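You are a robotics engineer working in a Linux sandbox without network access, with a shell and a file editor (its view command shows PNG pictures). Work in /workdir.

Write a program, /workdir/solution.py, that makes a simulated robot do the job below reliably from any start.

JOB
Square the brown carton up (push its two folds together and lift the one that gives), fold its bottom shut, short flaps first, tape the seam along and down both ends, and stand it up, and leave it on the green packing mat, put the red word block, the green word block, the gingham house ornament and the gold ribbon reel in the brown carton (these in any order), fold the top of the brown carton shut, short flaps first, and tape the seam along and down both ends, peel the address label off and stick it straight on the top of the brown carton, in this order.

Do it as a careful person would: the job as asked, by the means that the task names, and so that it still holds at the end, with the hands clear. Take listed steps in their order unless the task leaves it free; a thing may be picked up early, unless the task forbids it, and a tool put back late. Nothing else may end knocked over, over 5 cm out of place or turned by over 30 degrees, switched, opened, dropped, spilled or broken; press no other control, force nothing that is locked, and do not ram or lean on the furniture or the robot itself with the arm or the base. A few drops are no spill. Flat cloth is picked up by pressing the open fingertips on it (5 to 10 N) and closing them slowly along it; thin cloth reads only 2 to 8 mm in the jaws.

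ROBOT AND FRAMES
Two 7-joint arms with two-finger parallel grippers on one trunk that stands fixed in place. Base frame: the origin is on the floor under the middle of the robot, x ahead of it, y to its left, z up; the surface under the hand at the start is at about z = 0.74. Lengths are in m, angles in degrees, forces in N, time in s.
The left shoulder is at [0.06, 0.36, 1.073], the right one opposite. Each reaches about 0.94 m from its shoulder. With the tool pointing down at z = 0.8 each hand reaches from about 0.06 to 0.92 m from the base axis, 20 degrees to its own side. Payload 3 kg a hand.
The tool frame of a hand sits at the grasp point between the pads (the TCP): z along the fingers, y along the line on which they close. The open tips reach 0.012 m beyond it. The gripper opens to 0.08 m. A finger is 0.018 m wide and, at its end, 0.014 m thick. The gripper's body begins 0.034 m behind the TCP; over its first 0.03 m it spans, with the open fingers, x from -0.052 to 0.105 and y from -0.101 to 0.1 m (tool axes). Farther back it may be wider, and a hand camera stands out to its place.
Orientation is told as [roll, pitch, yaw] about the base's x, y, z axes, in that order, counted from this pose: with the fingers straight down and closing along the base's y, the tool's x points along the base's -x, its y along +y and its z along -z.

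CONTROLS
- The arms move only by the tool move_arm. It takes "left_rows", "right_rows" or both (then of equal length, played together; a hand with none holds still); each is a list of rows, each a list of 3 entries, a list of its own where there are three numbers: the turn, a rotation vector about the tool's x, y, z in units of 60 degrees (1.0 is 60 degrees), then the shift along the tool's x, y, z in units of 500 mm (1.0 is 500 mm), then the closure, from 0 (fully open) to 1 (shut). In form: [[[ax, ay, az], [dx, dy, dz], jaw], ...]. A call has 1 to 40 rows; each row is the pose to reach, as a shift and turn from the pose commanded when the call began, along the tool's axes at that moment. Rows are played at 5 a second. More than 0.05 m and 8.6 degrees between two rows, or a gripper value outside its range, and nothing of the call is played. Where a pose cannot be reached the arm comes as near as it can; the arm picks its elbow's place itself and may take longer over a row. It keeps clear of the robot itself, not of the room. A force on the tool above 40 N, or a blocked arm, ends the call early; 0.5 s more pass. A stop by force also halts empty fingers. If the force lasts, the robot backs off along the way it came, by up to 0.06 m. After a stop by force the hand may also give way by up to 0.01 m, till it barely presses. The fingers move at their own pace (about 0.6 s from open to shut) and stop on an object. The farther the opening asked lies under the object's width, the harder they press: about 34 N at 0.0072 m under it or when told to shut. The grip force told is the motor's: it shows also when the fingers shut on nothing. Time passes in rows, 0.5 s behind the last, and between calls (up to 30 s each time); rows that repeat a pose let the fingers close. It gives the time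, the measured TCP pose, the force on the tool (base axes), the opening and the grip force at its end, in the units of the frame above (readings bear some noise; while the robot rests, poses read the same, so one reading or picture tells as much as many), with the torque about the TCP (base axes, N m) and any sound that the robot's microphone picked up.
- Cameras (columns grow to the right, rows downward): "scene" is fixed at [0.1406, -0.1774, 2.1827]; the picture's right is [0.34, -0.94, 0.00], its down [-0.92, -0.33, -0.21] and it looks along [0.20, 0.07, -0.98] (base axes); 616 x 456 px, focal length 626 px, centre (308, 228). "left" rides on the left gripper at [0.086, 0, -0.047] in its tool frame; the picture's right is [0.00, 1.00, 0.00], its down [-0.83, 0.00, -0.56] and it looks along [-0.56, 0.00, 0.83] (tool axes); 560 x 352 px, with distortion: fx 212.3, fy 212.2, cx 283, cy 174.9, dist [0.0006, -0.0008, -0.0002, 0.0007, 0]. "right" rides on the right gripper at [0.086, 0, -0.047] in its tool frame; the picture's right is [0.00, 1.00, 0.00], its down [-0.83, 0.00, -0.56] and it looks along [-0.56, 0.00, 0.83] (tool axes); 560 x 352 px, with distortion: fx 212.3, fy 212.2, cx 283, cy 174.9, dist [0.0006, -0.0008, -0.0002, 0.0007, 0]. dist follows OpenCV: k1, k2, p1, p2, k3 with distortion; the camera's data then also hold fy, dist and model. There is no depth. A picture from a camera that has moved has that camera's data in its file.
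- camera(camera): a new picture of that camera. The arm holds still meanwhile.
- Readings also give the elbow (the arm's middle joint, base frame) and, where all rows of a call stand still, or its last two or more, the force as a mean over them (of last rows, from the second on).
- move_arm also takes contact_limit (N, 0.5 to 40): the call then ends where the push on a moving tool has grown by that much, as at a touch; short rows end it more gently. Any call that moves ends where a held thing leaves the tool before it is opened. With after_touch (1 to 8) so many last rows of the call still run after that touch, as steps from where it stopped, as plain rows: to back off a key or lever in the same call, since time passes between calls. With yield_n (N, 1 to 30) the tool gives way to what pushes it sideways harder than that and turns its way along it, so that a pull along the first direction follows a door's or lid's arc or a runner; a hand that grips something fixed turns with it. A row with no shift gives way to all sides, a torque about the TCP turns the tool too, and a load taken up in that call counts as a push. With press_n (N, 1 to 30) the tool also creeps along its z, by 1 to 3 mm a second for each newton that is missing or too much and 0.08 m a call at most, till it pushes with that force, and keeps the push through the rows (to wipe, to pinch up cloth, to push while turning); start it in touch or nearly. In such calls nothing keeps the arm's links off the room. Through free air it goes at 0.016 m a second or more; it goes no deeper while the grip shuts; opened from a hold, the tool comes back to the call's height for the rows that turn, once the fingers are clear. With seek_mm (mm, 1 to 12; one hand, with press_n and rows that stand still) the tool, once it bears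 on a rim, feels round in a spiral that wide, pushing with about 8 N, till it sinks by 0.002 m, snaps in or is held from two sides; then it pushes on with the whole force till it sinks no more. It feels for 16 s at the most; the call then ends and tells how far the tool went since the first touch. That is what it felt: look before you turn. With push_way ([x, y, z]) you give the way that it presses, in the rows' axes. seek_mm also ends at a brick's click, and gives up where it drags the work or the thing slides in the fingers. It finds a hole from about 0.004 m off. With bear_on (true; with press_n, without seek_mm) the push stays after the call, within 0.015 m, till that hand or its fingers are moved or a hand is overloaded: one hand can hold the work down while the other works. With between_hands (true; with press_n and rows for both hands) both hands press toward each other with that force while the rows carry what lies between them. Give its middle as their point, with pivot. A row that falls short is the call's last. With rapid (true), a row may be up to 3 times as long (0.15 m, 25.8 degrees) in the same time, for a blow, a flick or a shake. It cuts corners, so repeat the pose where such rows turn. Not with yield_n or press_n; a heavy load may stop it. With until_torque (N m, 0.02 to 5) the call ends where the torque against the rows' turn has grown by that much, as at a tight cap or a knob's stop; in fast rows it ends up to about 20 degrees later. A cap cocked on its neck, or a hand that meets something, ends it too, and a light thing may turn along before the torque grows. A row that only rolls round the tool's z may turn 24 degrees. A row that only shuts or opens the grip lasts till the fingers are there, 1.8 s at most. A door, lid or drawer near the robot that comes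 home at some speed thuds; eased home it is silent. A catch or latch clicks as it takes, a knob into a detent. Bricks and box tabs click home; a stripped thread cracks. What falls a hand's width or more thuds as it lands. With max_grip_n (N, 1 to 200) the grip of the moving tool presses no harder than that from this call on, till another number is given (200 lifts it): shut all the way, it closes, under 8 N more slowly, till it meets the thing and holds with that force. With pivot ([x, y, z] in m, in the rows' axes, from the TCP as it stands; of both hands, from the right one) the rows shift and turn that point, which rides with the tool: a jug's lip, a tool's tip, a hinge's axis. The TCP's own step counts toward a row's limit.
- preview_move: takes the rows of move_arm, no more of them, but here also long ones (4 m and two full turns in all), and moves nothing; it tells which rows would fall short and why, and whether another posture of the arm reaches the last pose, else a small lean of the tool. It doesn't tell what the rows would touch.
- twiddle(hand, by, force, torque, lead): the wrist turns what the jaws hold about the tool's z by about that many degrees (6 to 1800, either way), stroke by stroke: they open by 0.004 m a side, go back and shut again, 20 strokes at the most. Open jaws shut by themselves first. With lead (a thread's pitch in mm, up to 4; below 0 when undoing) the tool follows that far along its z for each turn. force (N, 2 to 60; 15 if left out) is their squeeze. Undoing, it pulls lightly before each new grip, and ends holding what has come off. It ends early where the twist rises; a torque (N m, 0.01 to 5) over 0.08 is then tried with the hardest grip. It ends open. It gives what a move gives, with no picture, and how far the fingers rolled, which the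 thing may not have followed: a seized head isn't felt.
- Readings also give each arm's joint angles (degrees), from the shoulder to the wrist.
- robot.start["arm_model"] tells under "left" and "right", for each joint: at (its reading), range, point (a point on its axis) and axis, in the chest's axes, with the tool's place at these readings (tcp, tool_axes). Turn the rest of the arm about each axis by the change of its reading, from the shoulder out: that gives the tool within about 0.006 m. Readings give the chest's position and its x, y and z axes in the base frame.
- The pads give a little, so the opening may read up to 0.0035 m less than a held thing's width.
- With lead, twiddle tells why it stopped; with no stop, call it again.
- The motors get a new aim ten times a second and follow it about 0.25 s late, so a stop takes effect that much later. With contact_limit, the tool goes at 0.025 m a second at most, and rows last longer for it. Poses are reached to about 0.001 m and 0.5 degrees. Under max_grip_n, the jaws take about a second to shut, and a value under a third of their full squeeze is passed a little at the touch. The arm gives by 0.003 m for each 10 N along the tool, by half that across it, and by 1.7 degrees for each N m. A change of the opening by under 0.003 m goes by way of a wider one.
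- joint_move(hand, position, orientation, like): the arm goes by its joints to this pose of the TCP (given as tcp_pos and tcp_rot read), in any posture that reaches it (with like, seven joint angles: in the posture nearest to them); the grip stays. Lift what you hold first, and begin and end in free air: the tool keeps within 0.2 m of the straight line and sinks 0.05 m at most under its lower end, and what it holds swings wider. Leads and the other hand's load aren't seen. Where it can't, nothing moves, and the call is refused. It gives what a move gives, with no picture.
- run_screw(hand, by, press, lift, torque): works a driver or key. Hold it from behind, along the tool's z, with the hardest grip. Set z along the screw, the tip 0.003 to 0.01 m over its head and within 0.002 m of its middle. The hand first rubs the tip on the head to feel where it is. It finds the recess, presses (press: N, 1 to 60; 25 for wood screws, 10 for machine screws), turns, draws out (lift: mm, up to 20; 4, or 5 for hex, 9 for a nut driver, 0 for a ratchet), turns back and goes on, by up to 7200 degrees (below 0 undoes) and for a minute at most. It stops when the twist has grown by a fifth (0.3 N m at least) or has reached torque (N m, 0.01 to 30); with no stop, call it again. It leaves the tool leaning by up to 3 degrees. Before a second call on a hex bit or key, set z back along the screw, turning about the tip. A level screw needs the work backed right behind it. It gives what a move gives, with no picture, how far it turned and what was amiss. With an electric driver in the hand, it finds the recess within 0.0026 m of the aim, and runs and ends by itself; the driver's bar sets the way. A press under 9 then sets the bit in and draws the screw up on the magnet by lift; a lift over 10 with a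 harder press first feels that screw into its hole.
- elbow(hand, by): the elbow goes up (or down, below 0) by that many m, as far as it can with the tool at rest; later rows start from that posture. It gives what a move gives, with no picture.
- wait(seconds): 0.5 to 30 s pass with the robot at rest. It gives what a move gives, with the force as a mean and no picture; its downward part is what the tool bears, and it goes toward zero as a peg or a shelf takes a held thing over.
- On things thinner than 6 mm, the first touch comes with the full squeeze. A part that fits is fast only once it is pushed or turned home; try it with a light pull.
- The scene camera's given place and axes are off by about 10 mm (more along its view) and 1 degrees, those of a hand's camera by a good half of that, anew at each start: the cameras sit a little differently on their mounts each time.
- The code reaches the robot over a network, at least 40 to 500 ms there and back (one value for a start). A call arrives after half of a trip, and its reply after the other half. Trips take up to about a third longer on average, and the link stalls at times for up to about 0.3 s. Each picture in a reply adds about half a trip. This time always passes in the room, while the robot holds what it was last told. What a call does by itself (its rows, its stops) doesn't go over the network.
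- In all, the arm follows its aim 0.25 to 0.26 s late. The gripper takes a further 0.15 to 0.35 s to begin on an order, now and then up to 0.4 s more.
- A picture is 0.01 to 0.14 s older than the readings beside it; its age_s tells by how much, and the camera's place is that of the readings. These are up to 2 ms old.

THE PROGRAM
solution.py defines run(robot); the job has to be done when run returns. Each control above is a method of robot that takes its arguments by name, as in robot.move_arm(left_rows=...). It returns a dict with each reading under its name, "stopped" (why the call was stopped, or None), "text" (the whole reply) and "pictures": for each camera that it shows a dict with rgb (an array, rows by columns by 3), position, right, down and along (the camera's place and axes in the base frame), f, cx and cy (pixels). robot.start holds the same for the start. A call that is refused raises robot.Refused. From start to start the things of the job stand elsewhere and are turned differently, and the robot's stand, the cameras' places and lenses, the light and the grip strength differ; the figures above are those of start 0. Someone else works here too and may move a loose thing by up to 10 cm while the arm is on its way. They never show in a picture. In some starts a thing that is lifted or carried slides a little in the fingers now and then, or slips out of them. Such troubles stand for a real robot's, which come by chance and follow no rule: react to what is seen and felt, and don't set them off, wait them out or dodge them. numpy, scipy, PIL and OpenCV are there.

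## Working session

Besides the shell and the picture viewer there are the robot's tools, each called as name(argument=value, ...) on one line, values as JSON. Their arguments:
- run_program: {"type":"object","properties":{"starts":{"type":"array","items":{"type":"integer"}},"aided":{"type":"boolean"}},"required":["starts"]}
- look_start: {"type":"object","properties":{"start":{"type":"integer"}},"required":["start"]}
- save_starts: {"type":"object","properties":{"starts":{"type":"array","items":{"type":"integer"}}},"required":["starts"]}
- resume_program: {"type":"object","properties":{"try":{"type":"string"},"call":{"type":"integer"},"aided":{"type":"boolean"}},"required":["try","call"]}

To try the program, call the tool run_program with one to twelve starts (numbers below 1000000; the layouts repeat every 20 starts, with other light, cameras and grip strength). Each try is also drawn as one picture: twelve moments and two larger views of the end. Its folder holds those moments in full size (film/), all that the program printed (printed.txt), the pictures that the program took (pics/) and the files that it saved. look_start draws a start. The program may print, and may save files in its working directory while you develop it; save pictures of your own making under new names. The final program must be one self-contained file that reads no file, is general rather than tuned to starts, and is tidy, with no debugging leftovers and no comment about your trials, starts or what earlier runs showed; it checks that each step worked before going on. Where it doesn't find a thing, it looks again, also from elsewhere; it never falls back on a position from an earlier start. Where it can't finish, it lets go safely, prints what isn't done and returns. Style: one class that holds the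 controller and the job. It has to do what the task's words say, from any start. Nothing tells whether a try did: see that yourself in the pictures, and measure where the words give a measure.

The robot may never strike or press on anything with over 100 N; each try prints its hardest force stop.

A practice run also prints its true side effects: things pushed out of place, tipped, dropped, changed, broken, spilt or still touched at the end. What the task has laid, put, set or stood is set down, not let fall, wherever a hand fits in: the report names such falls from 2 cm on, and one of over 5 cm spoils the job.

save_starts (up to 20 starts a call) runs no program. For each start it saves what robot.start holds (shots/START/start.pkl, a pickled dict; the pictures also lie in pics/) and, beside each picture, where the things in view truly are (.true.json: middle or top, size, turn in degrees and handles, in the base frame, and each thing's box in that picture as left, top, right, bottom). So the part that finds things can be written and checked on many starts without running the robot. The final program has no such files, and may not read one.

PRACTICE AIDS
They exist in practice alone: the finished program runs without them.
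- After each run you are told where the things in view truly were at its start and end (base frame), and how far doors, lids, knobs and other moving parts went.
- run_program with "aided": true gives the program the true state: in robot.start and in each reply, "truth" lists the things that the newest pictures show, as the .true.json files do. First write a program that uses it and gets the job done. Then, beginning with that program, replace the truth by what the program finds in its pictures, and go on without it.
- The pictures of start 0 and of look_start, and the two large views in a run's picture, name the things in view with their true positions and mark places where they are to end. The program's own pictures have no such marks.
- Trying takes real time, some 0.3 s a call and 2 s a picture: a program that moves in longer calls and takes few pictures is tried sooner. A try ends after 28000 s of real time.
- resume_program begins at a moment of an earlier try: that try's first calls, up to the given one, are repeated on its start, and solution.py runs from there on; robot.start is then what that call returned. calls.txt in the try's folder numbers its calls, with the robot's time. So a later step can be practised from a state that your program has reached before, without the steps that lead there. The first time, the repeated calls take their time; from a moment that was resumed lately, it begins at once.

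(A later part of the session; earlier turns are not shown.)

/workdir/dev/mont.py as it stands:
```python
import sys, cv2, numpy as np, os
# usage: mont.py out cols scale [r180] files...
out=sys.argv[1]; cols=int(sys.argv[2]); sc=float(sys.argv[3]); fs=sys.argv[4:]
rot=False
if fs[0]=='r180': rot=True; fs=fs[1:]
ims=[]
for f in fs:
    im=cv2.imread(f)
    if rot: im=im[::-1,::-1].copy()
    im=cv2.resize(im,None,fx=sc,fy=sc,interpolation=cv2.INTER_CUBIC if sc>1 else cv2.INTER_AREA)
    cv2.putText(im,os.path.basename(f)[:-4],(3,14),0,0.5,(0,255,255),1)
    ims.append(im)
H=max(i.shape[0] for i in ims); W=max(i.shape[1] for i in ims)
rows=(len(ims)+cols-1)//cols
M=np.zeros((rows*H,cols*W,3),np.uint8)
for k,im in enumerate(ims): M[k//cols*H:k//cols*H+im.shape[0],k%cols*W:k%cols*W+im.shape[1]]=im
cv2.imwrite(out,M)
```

run_program(starts=[327,334,329,321])

```text
start 327: the program ran to its end; ended at 1419 s after 691 calls; force stops 0; side effects: none; picture: runs/089_start327/film.png
truly, at the start (base frame, m): green packing mat top [0.466, -0.085, 0.74], turned -90.0 degrees; red word block middle [0.359, 0.167, 0.758], turned 104.0 degrees; brown carton inside top [0.335, -0.094, 0.818], turned -86.0 degrees; green word block middle [0.338, 0.36, 0.758], turned 61.0 degrees; gingham house ornament middle [0.483, 0.135, 0.751], turned 5.0 degrees; gold ribbon reel middle [0.427, 0.279, 0.754], turned 76.0 degrees; address label middle [0.578, 0.225, 0.815], turned -94.0 degrees; label feeder middle [0.616, 0.223, 0.777], turned -94.0 degrees; carton leaflet middle [0.822, -0.058, 0.873], turned -92.0 degrees; brown carton front top flap middle [0.468, -0.084, 0.742], turned to 0.0 degrees (shut 90.0, open 0.0); brown carton back top flap middle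 [0.48, -0.234, 0.751], turned to 0.0 degrees (shut 90.0, open 0.0); brown carton left top flap middle [0.462, -0.05, 0.748], turned to 0.0 degrees (shut 90.0, open 0.0); brown carton left wall middle [0.377, -0.056, 0.748], turned to 2.0 degrees (shut 90.0, open 0.0); brown carton back wall middle [0.391, -0.24, 0.751], turned to 178.0 degrees (shut 90.0, open 0.0); red tape gun middle [0.479, -0.423, 0.769], turned -2.0 degrees; brown carton left bottom flap middle [0.292, -0.062, 0.748], turned to 0.0 degrees (shut 90.0, open 0.0)
truly, at the end (base frame, m): brown carton middle [0.578, -0.123, 0.792], turned -89.0 degrees; address label middle [0.467, -0.125, 0.845], turned -180.0 degrees; red tape gun middle [0.48, -0.423, 0.769], turned -2.0 degrees; brown carton right top flap middle [0.502, -0.196, 0.838], turned to 91.4 degrees (shut 90.0, open 0.0); brown carton right wall middle [0.502, -0.235, 0.792], turned to 90.6 degrees (shut 90.0, open 0.0); label feeder middle [0.615, 0.223, 0.777], turned -94.0 degrees; brown carton back top flap middle [0.462, -0.122, 0.843], turned to 90.2 degrees (shut 90.0, open 0.0); brown carton front top flap middle [0.54, -0.123, 0.843], turned to 90.3 degrees (shut 90.0, open 0.0); brown carton back wall middle [0.424, -0.123, 0.792], turned to 89.4 degrees (shut 90.0, open 0.0)
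truly, parts that move: brown carton front top flap turns from 90 (shut) to 0 (open) degrees: 0 at the start, -85.3 to 90.4 on the way, 90.3 at the end; brown carton back top flap turns from 90 (shut) to 0 (open) degrees: 0 at the start, -84 to 90.4 on the way, 90.2 at the end; brown carton left top flap turns from 90 (shut) to 0 (open) degrees: 0 at the start, -86.8 to 153.4 on the way, 90.8 at the end; brown carton left wall turns from 90 (shut) to 0 (open) degrees: 2 at the start, 2 to 135 on the way, 90.6 at the end; brown carton back wall turns from 90 (shut) to 0 (open) degrees: 178 at the start, 45 to 178 on the way, 89.4 at the end; brown carton left bottom flap turns from 90 (shut) to 0 (open) degrees: 0 at the start, 0 to 154.5 on the way, 89.7 at the end; brown carton back bottom flap turns from 90 (shut) to 0 (open) degrees: 0 at the start, -85.5 to 90.4 on the way, 90 at the end; brown carton front bottom flap turns from 90 (shut) to 0 (open) degrees: 0 at the start, -85.7 to 90.4 on the way, 90 at the end
The job is done.

start 334: the program ran to its end; ended at 1530 s after 708 calls; force stops 0; side effects: none; picture: runs/089_start334/film.png
truly, at the start (base frame, m): brown carton middle [0.462, -0.059, 0.742], turned -101.0 degrees; green packing mat top [0.466, -0.135, 0.74], turned -90.0 degrees; red word block middle [0.316, 0.148, 0.758], turned -96.0 degrees; brown carton inside top [0.418, -0.051, 0.818], turned -101.0 degrees; green word block middle [0.548, 0.292, 0.758], turned -4.0 degrees; gingham house ornament middle [0.421, 0.135, 0.751], turned 53.0 degrees; gold ribbon reel middle [0.346, 0.261, 0.754], turned -70.0 degrees; address label middle [0.584, 0.165, 0.815], turned -90.0 degrees; carton leaflet middle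 [0.835, -0.175, 0.873], turned -90.0 degrees; brown carton front top flap middle [0.549, -0.076, 0.742], turned to 0.0 degrees (shut 90.0, open 0.0); brown carton left top flap middle [0.552, -0.041, 0.748], turned to 0.0 degrees (shut 90.0, open 0.0); label feeder middle [0.622, 0.165, 0.777], turned -90.0 degrees; brown carton back top flap middle [0.52, -0.224, 0.751], turned to 0.0 degrees (shut 90.0, open 0.0); brown carton right top flap middle [0.51, -0.257, 0.744], turned to -0.0 degrees (shut 90.0, open 0.0); brown carton left wall middle [0.469, -0.025, 0.748], turned to 2.0 degrees (shut 90.0, open 0.0); brown carton back wall middle [0.433, -0.207, 0.751], turned to 178.0 degrees (shut 90.0, open 0.0)
truly, at the end (base frame, m): brown carton middle [0.578, -0.161, 0.792], turned -90.0 degrees; address label middle [0.466, -0.165, 0.845], turned -180.0 degrees; red tape gun middle [0.485, -0.435, 0.769], turned 6.0 degrees; brown carton right top flap middle [0.502, -0.234, 0.838], turned to 91.0 degrees (shut 90.0, open 0.0); brown carton right wall middle [0.502, -0.273, 0.792], turned to 90.1 degrees (shut 90.0, open 0.0); label feeder middle [0.621, 0.165, 0.777], turned -90.0 degrees; brown carton back top flap middle [0.463, -0.161, 0.843], turned to 90.3 degrees (shut 90.0, open 0.0); brown carton front top flap middle [0.54, -0.161, 0.843], turned to 90.3 degrees (shut 90.0, open 0.0); brown carton back wall middle [0.425, -0.161, 0.792], turned to 89.9 degrees (shut 90.0, open 0.0); brown carton left wall middle [0.501, -0.049, 0.792], turned to 90.1 degrees (shut 90.0, open 0.0); brown carton left top flap middle [0.501, -0.087, 0.838], turned to 92.2 degrees (shut 90.0, open 0.0); red t-shirt middle [0.427, -0.812, 0.762], its own corners (two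 of the hem, then the upper outer ends) [[0.483, -0.767, 0.756], [0.48, -0.799, 0.741], [0.423, -0.784, 0.741], [0.48, -0.916, 0.741]], the middle of its top edge [0.392, -0.828, 0.744], 23% lying open
truly, parts that move: brown carton front top flap turns from 90 (shut) to 0 (open) degrees: 0 at the start, -84.9 to 90.5 on the way, 90.3 at the end; brown carton left top flap turns from 90 (shut) to 0 (open) degrees: 0 at the start, -86.2 to 155.8 on the way, 92.2 at the end; brown carton back top flap turns from 90 (shut) to 0 (open) degrees: 0 at the start, -84.1 to 90.5 on the way, 90.3 at the end; brown carton right top flap turns from 90 (shut) to 0 (open) degrees: -0 at the start, -86.5 to 153.3 on the way, 91 at the end; brown carton left wall turns from 90 (shut) to 0 (open) degrees: 2 at the start, 2 to 135 on the way, 90.1 at the end; brown carton back wall turns from 90 (shut) to 0 (open) degrees: 178 at the start, 45 to 178 on the way, 89.9 at the end; brown carton right wall turns from 90 (shut) to 0 (open) degrees: 2 at the start, 2 to 135 on the way, 90.1 at the end; brown carton left bottom flap turns from 90 (shut) to 0 (open) degrees: 0 at the start, 0 to 156.4 on the way, 89.7 at the end
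The job is done.

start 329: the program ran to its end; ended at 1582 s after 750 calls; force stops 0; side effects: none; picture: runs/089_start329/film.png
truly, at the start (base frame, m): brown carton middle [0.625, -0.002, 0.742], turned -91.0 degrees; green packing mat top [0.516, -0.085, 0.74], turned -90.0 degrees; red word block middle [0.438, 0.134, 0.758], turned -152.0 degrees; brown carton inside top [0.58, -0.002, 0.818], turned -91.0 degrees; green word block middle [0.446, 0.38, 0.758], turned 58.0 degrees; gingham house ornament middle [0.552, 0.314, 0.751], turned -9.0 degrees; gold ribbon reel middle [0.391, 0.261, 0.754], turned -7.0 degrees; address label middle [0.693, 0.223, 0.815], turned -82.0 degrees; brown carton back top flap middle [0.712, -0.153, 0.751], turned to 0.0 degrees (shut 90.0, open 0.0); brown carton back wall middle [0.623, -0.152, 0.751], turned to 178.0 degrees (shut 90.0, open 0.0); carton leaflet middle [0.885, -0.192, 0.873], turned -106.0 degrees; brown carton back bottom flap middle [0.534, -0.151, 0.751], turned to 0.0 degrees (shut 90.0, open 0.0); brown carton front top flap middle [0.713, -0.003, 0.742], turned to 0.0 degrees (shut 90.0, open 0.0); brown carton left top flap middle [0.71, 0.032, 0.748], turned to 0.0 degrees (shut 90.0, open 0.0); brown carton left wall middle [0.625, 0.033, 0.748], turned to 2.0 degrees (shut 90.0, open 0.0); red tape gun middle [0.521, -0.325, 0.769], turned 3.0 degrees
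truly, at the end (base frame, m): brown carton middle [0.594, -0.114, 0.792], turned -90.0 degrees; address label middle [0.483, -0.116, 0.845], turned -179.0 degrees; red tape gun middle [0.521, -0.326, 0.769], turned 3.0 degrees; brown carton right top flap middle [0.517, -0.189, 0.838], turned to 91.8 degrees (shut 90.0, open 0.0); brown carton right wall middle [0.518, -0.227, 0.792], turned to 89.2 degrees (shut 90.0, open 0.0); brown carton back top flap middle [0.478, -0.116, 0.843], turned to 90.2 degrees (shut 90.0, open 0.0); brown carton front top flap middle [0.556, -0.114, 0.843], turned to 90.3 degrees (shut 90.0, open 0.0); label feeder middle [0.731, 0.228, 0.777], turned -82.0 degrees; brown carton back wall middle [0.44, -0.116, 0.792], turned to 90.8 degrees (shut 90.0, open 0.0); brown carton left wall middle [0.516, -0.003, 0.792], turned to 89.2 degrees (shut 90.0, open 0.0); red t-shirt middle [0.476, -0.763, 0.762], its own corners (two of the hem, then the upper outer ends) [[0.532, -0.717, 0.756], [0.529, -0.749, 0.741], [0.473, -0.734, 0.741], [0.53, -0.866, 0.741]], the middle of its top edge [0.442, -0.779, 0.744], 23% lying open
truly, parts that move: brown carton back top flap turns from 90 (shut) to 0 (open) degrees: 0 at the start, -85.3 to 90.4 on the way, 90.2 at the end; brown carton back wall turns from 90 (shut) to 0 (open) degrees: 178 at the start, 45 to 178 on the way, 90.8 at the end; brown carton back bottom flap turns from 90 (shut) to 0 (open) degrees: 0 at the start, -86.2 to 90.4 on the way, 90 at the end; brown carton front top flap turns from 90 (shut) to 0 (open) degrees: 0 at the start, -86.2 to 90.4 on the way, 90.3 at the end; brown carton left top flap turns from 90 (shut) to 0 (open) degrees: 0 at the start, -86.1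 to 153.9 on the way, 91.2 at the end; brown carton left wall turns from 90 (shut) to 0 (open) degrees: 2 at the start, 2 to 135 on the way, 89.2 at the end; brown carton left bottom flap turns from 90 (shut) to 0 (open) degrees: 0 at the start, 0 to 154.3 on the way, 89.7 at the end; brown carton front bottom flap turns from 90 (shut) to 0 (open) degrees: 0 at the start, -84.4 to 90.4 on the way, 90 at the end
Trying again, because a move was stopped: stopped in row 8 (left hand): the held thing left the tool; the commanded pose is now the measured one.
The job is done.

start 321: the program ran to its end; ended at 1590 s after 737 calls; force stops 0; side effects: none; picture: runs/089_start321/film.png
truly, at the start (base frame, m): green packing mat top [0.466, -0.185, 0.74], turned -90.0 degrees; red word block middle [0.34, 0.088, 0.758], turned -98.0 degrees; brown carton inside top [0.354, -0.174, 0.818], turned -73.0 degrees; green word block middle [0.342, 0.201, 0.758], turned 87.0 degrees; gingham house ornament middle [0.513, 0.035, 0.751], turned -8.0 degrees; gold ribbon reel middle [0.44, 0.174, 0.754], turned -46.0 degrees; address label middle [0.633, 0.122, 0.815], turned -73.0 degrees; label feeder middle [0.669, 0.134, 0.777], turned -73.0 degrees; brown carton back top flap middle [0.526, -0.278, 0.751], turned to 0.0 degrees (shut 90.0, open 0.0); carton leaflet middle [0.827, -0.265, 0.873], turned -84.0 degrees; brown carton back wall middle [0.441, -0.304, 0.751], turned to 178.0 degrees (shut 90.0, open 0.0); brown carton right wall middle [0.451, -0.338, 0.744], turned to 2.0 degrees (shut 90.0, open 0.0); brown carton front top flap middle [0.482, -0.134, 0.742], turned to 0.0 degrees (shut 90.0, open 0.0); red tape gun middle [0.493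, -0.475, 0.769], turned -8.0 degrees; brown carton left top flap middle [0.468, -0.102, 0.748], turned to 0.0 degrees (shut 90.0, open 0.0); brown carton back bottom flap middle [0.356, -0.33, 0.751], turned to 0.0 degrees (shut 90.0, open 0.0)
truly, at the end (base frame, m): brown carton middle [0.577, -0.159, 0.792], turned -92.0 degrees; address label middle [0.466, -0.162, 0.845], turned 178.0 degrees; red tape gun middle [0.497, -0.477, 0.769], turned -6.0 degrees; label feeder middle [0.669, 0.134, 0.777], turned -73.0 degrees; brown carton right top flap middle [0.497, -0.233, 0.838], turned to 92.2 degrees (shut 90.0, open 0.0); brown carton right wall middle [0.497, -0.271, 0.792], turned to 87.9 degrees (shut 90.0, open 0.0); brown carton left top flap middle [0.503, -0.086, 0.839], turned to 90.1 degrees (shut 90.0, open 0.0); brown carton left wall middle [0.503, -0.048, 0.792], turned to 87.9 degrees (shut 90.0, open 0.0); red t-shirt middle [0.427, -0.862, 0.762], its own corners (two of the hem, then the upper outer ends) [[0.483, -0.817, 0.756], [0.48, -0.849, 0.741], [0.423, -0.834, 0.741], [0.48, -0.966, 0.741]], the middle of its top edge [0.392, -0.878, 0.744], 23% lying open
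truly, parts that move: brown carton back top flap turns from 90 (shut) to 0 (open) degrees: 0 at the start, -85 to 90.4 on the way, 90.2 at the end; brown carton back wall turns from 90 (shut) to 0 (open) degrees: 178 at the start, 45 to 178 on the way, 92.1 at the end; brown carton right wall turns from 90 (shut) to 0 (open) degrees: 2 at the start, 2 to 135 on the way, 87.9 at the end; brown carton front top flap turns from 90 (shut) to 0 (open) degrees: 0 at the start, -84.3 to 90.4 on the way, 90.2 at the end; brown carton left top flap turns from 90 (shut) to 0 (open) degrees: 0 at the start, -85.7 to 152.1 on the way, 90.1 at the end; brown carton back bottom flap turns from 90 (shut) to 0 (open) degrees: 0 at the start, -85.6 to 90.4 on the way, 90 at the end; brown carton right bottom flap turns from 90 (shut) to 0 (open) degrees: -0 at the start, -0 to 155.8 on the way, 89.7 at the end; brown carton left wall turns from 90 (shut) to 0 (open) degrees: 2 at the start, 2 to 135 on the way, 87.9 at the end
Trying again, because a move was stopped: stopped in row 9 (right hand): the held thing left the tool; the commanded pose is now the measured one.
The job is done.
```

```bash
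cd /workdir; cmp solution.py runs/089_start321/solution.py && echo same; python3 dev/mont.py /tmp/m1.png 4 0.85 $(for s in 327 334 329 321; do ls runs/089_start$s/pics/*.png | tail -2; done)
```

```text
same
```

View /tmp/m1.png

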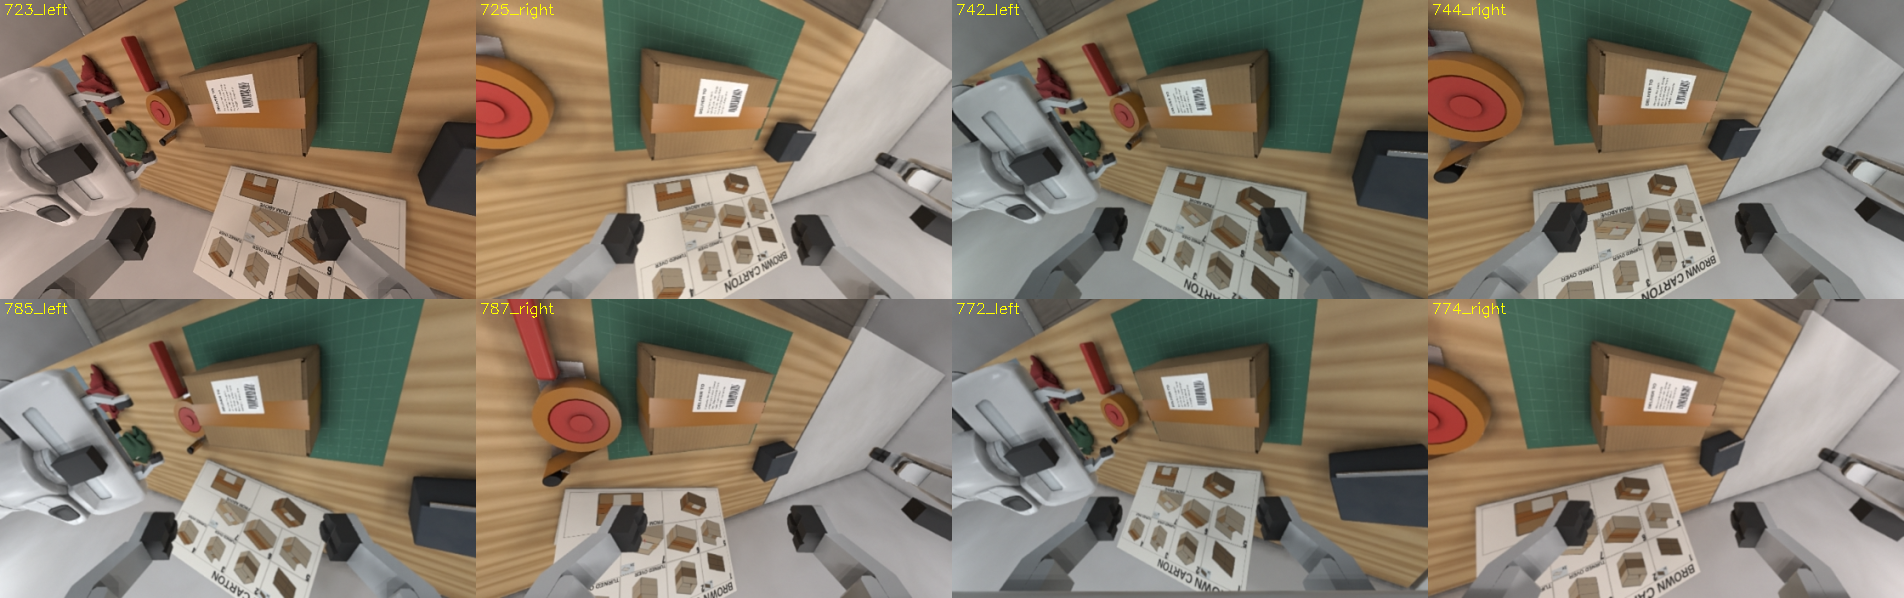

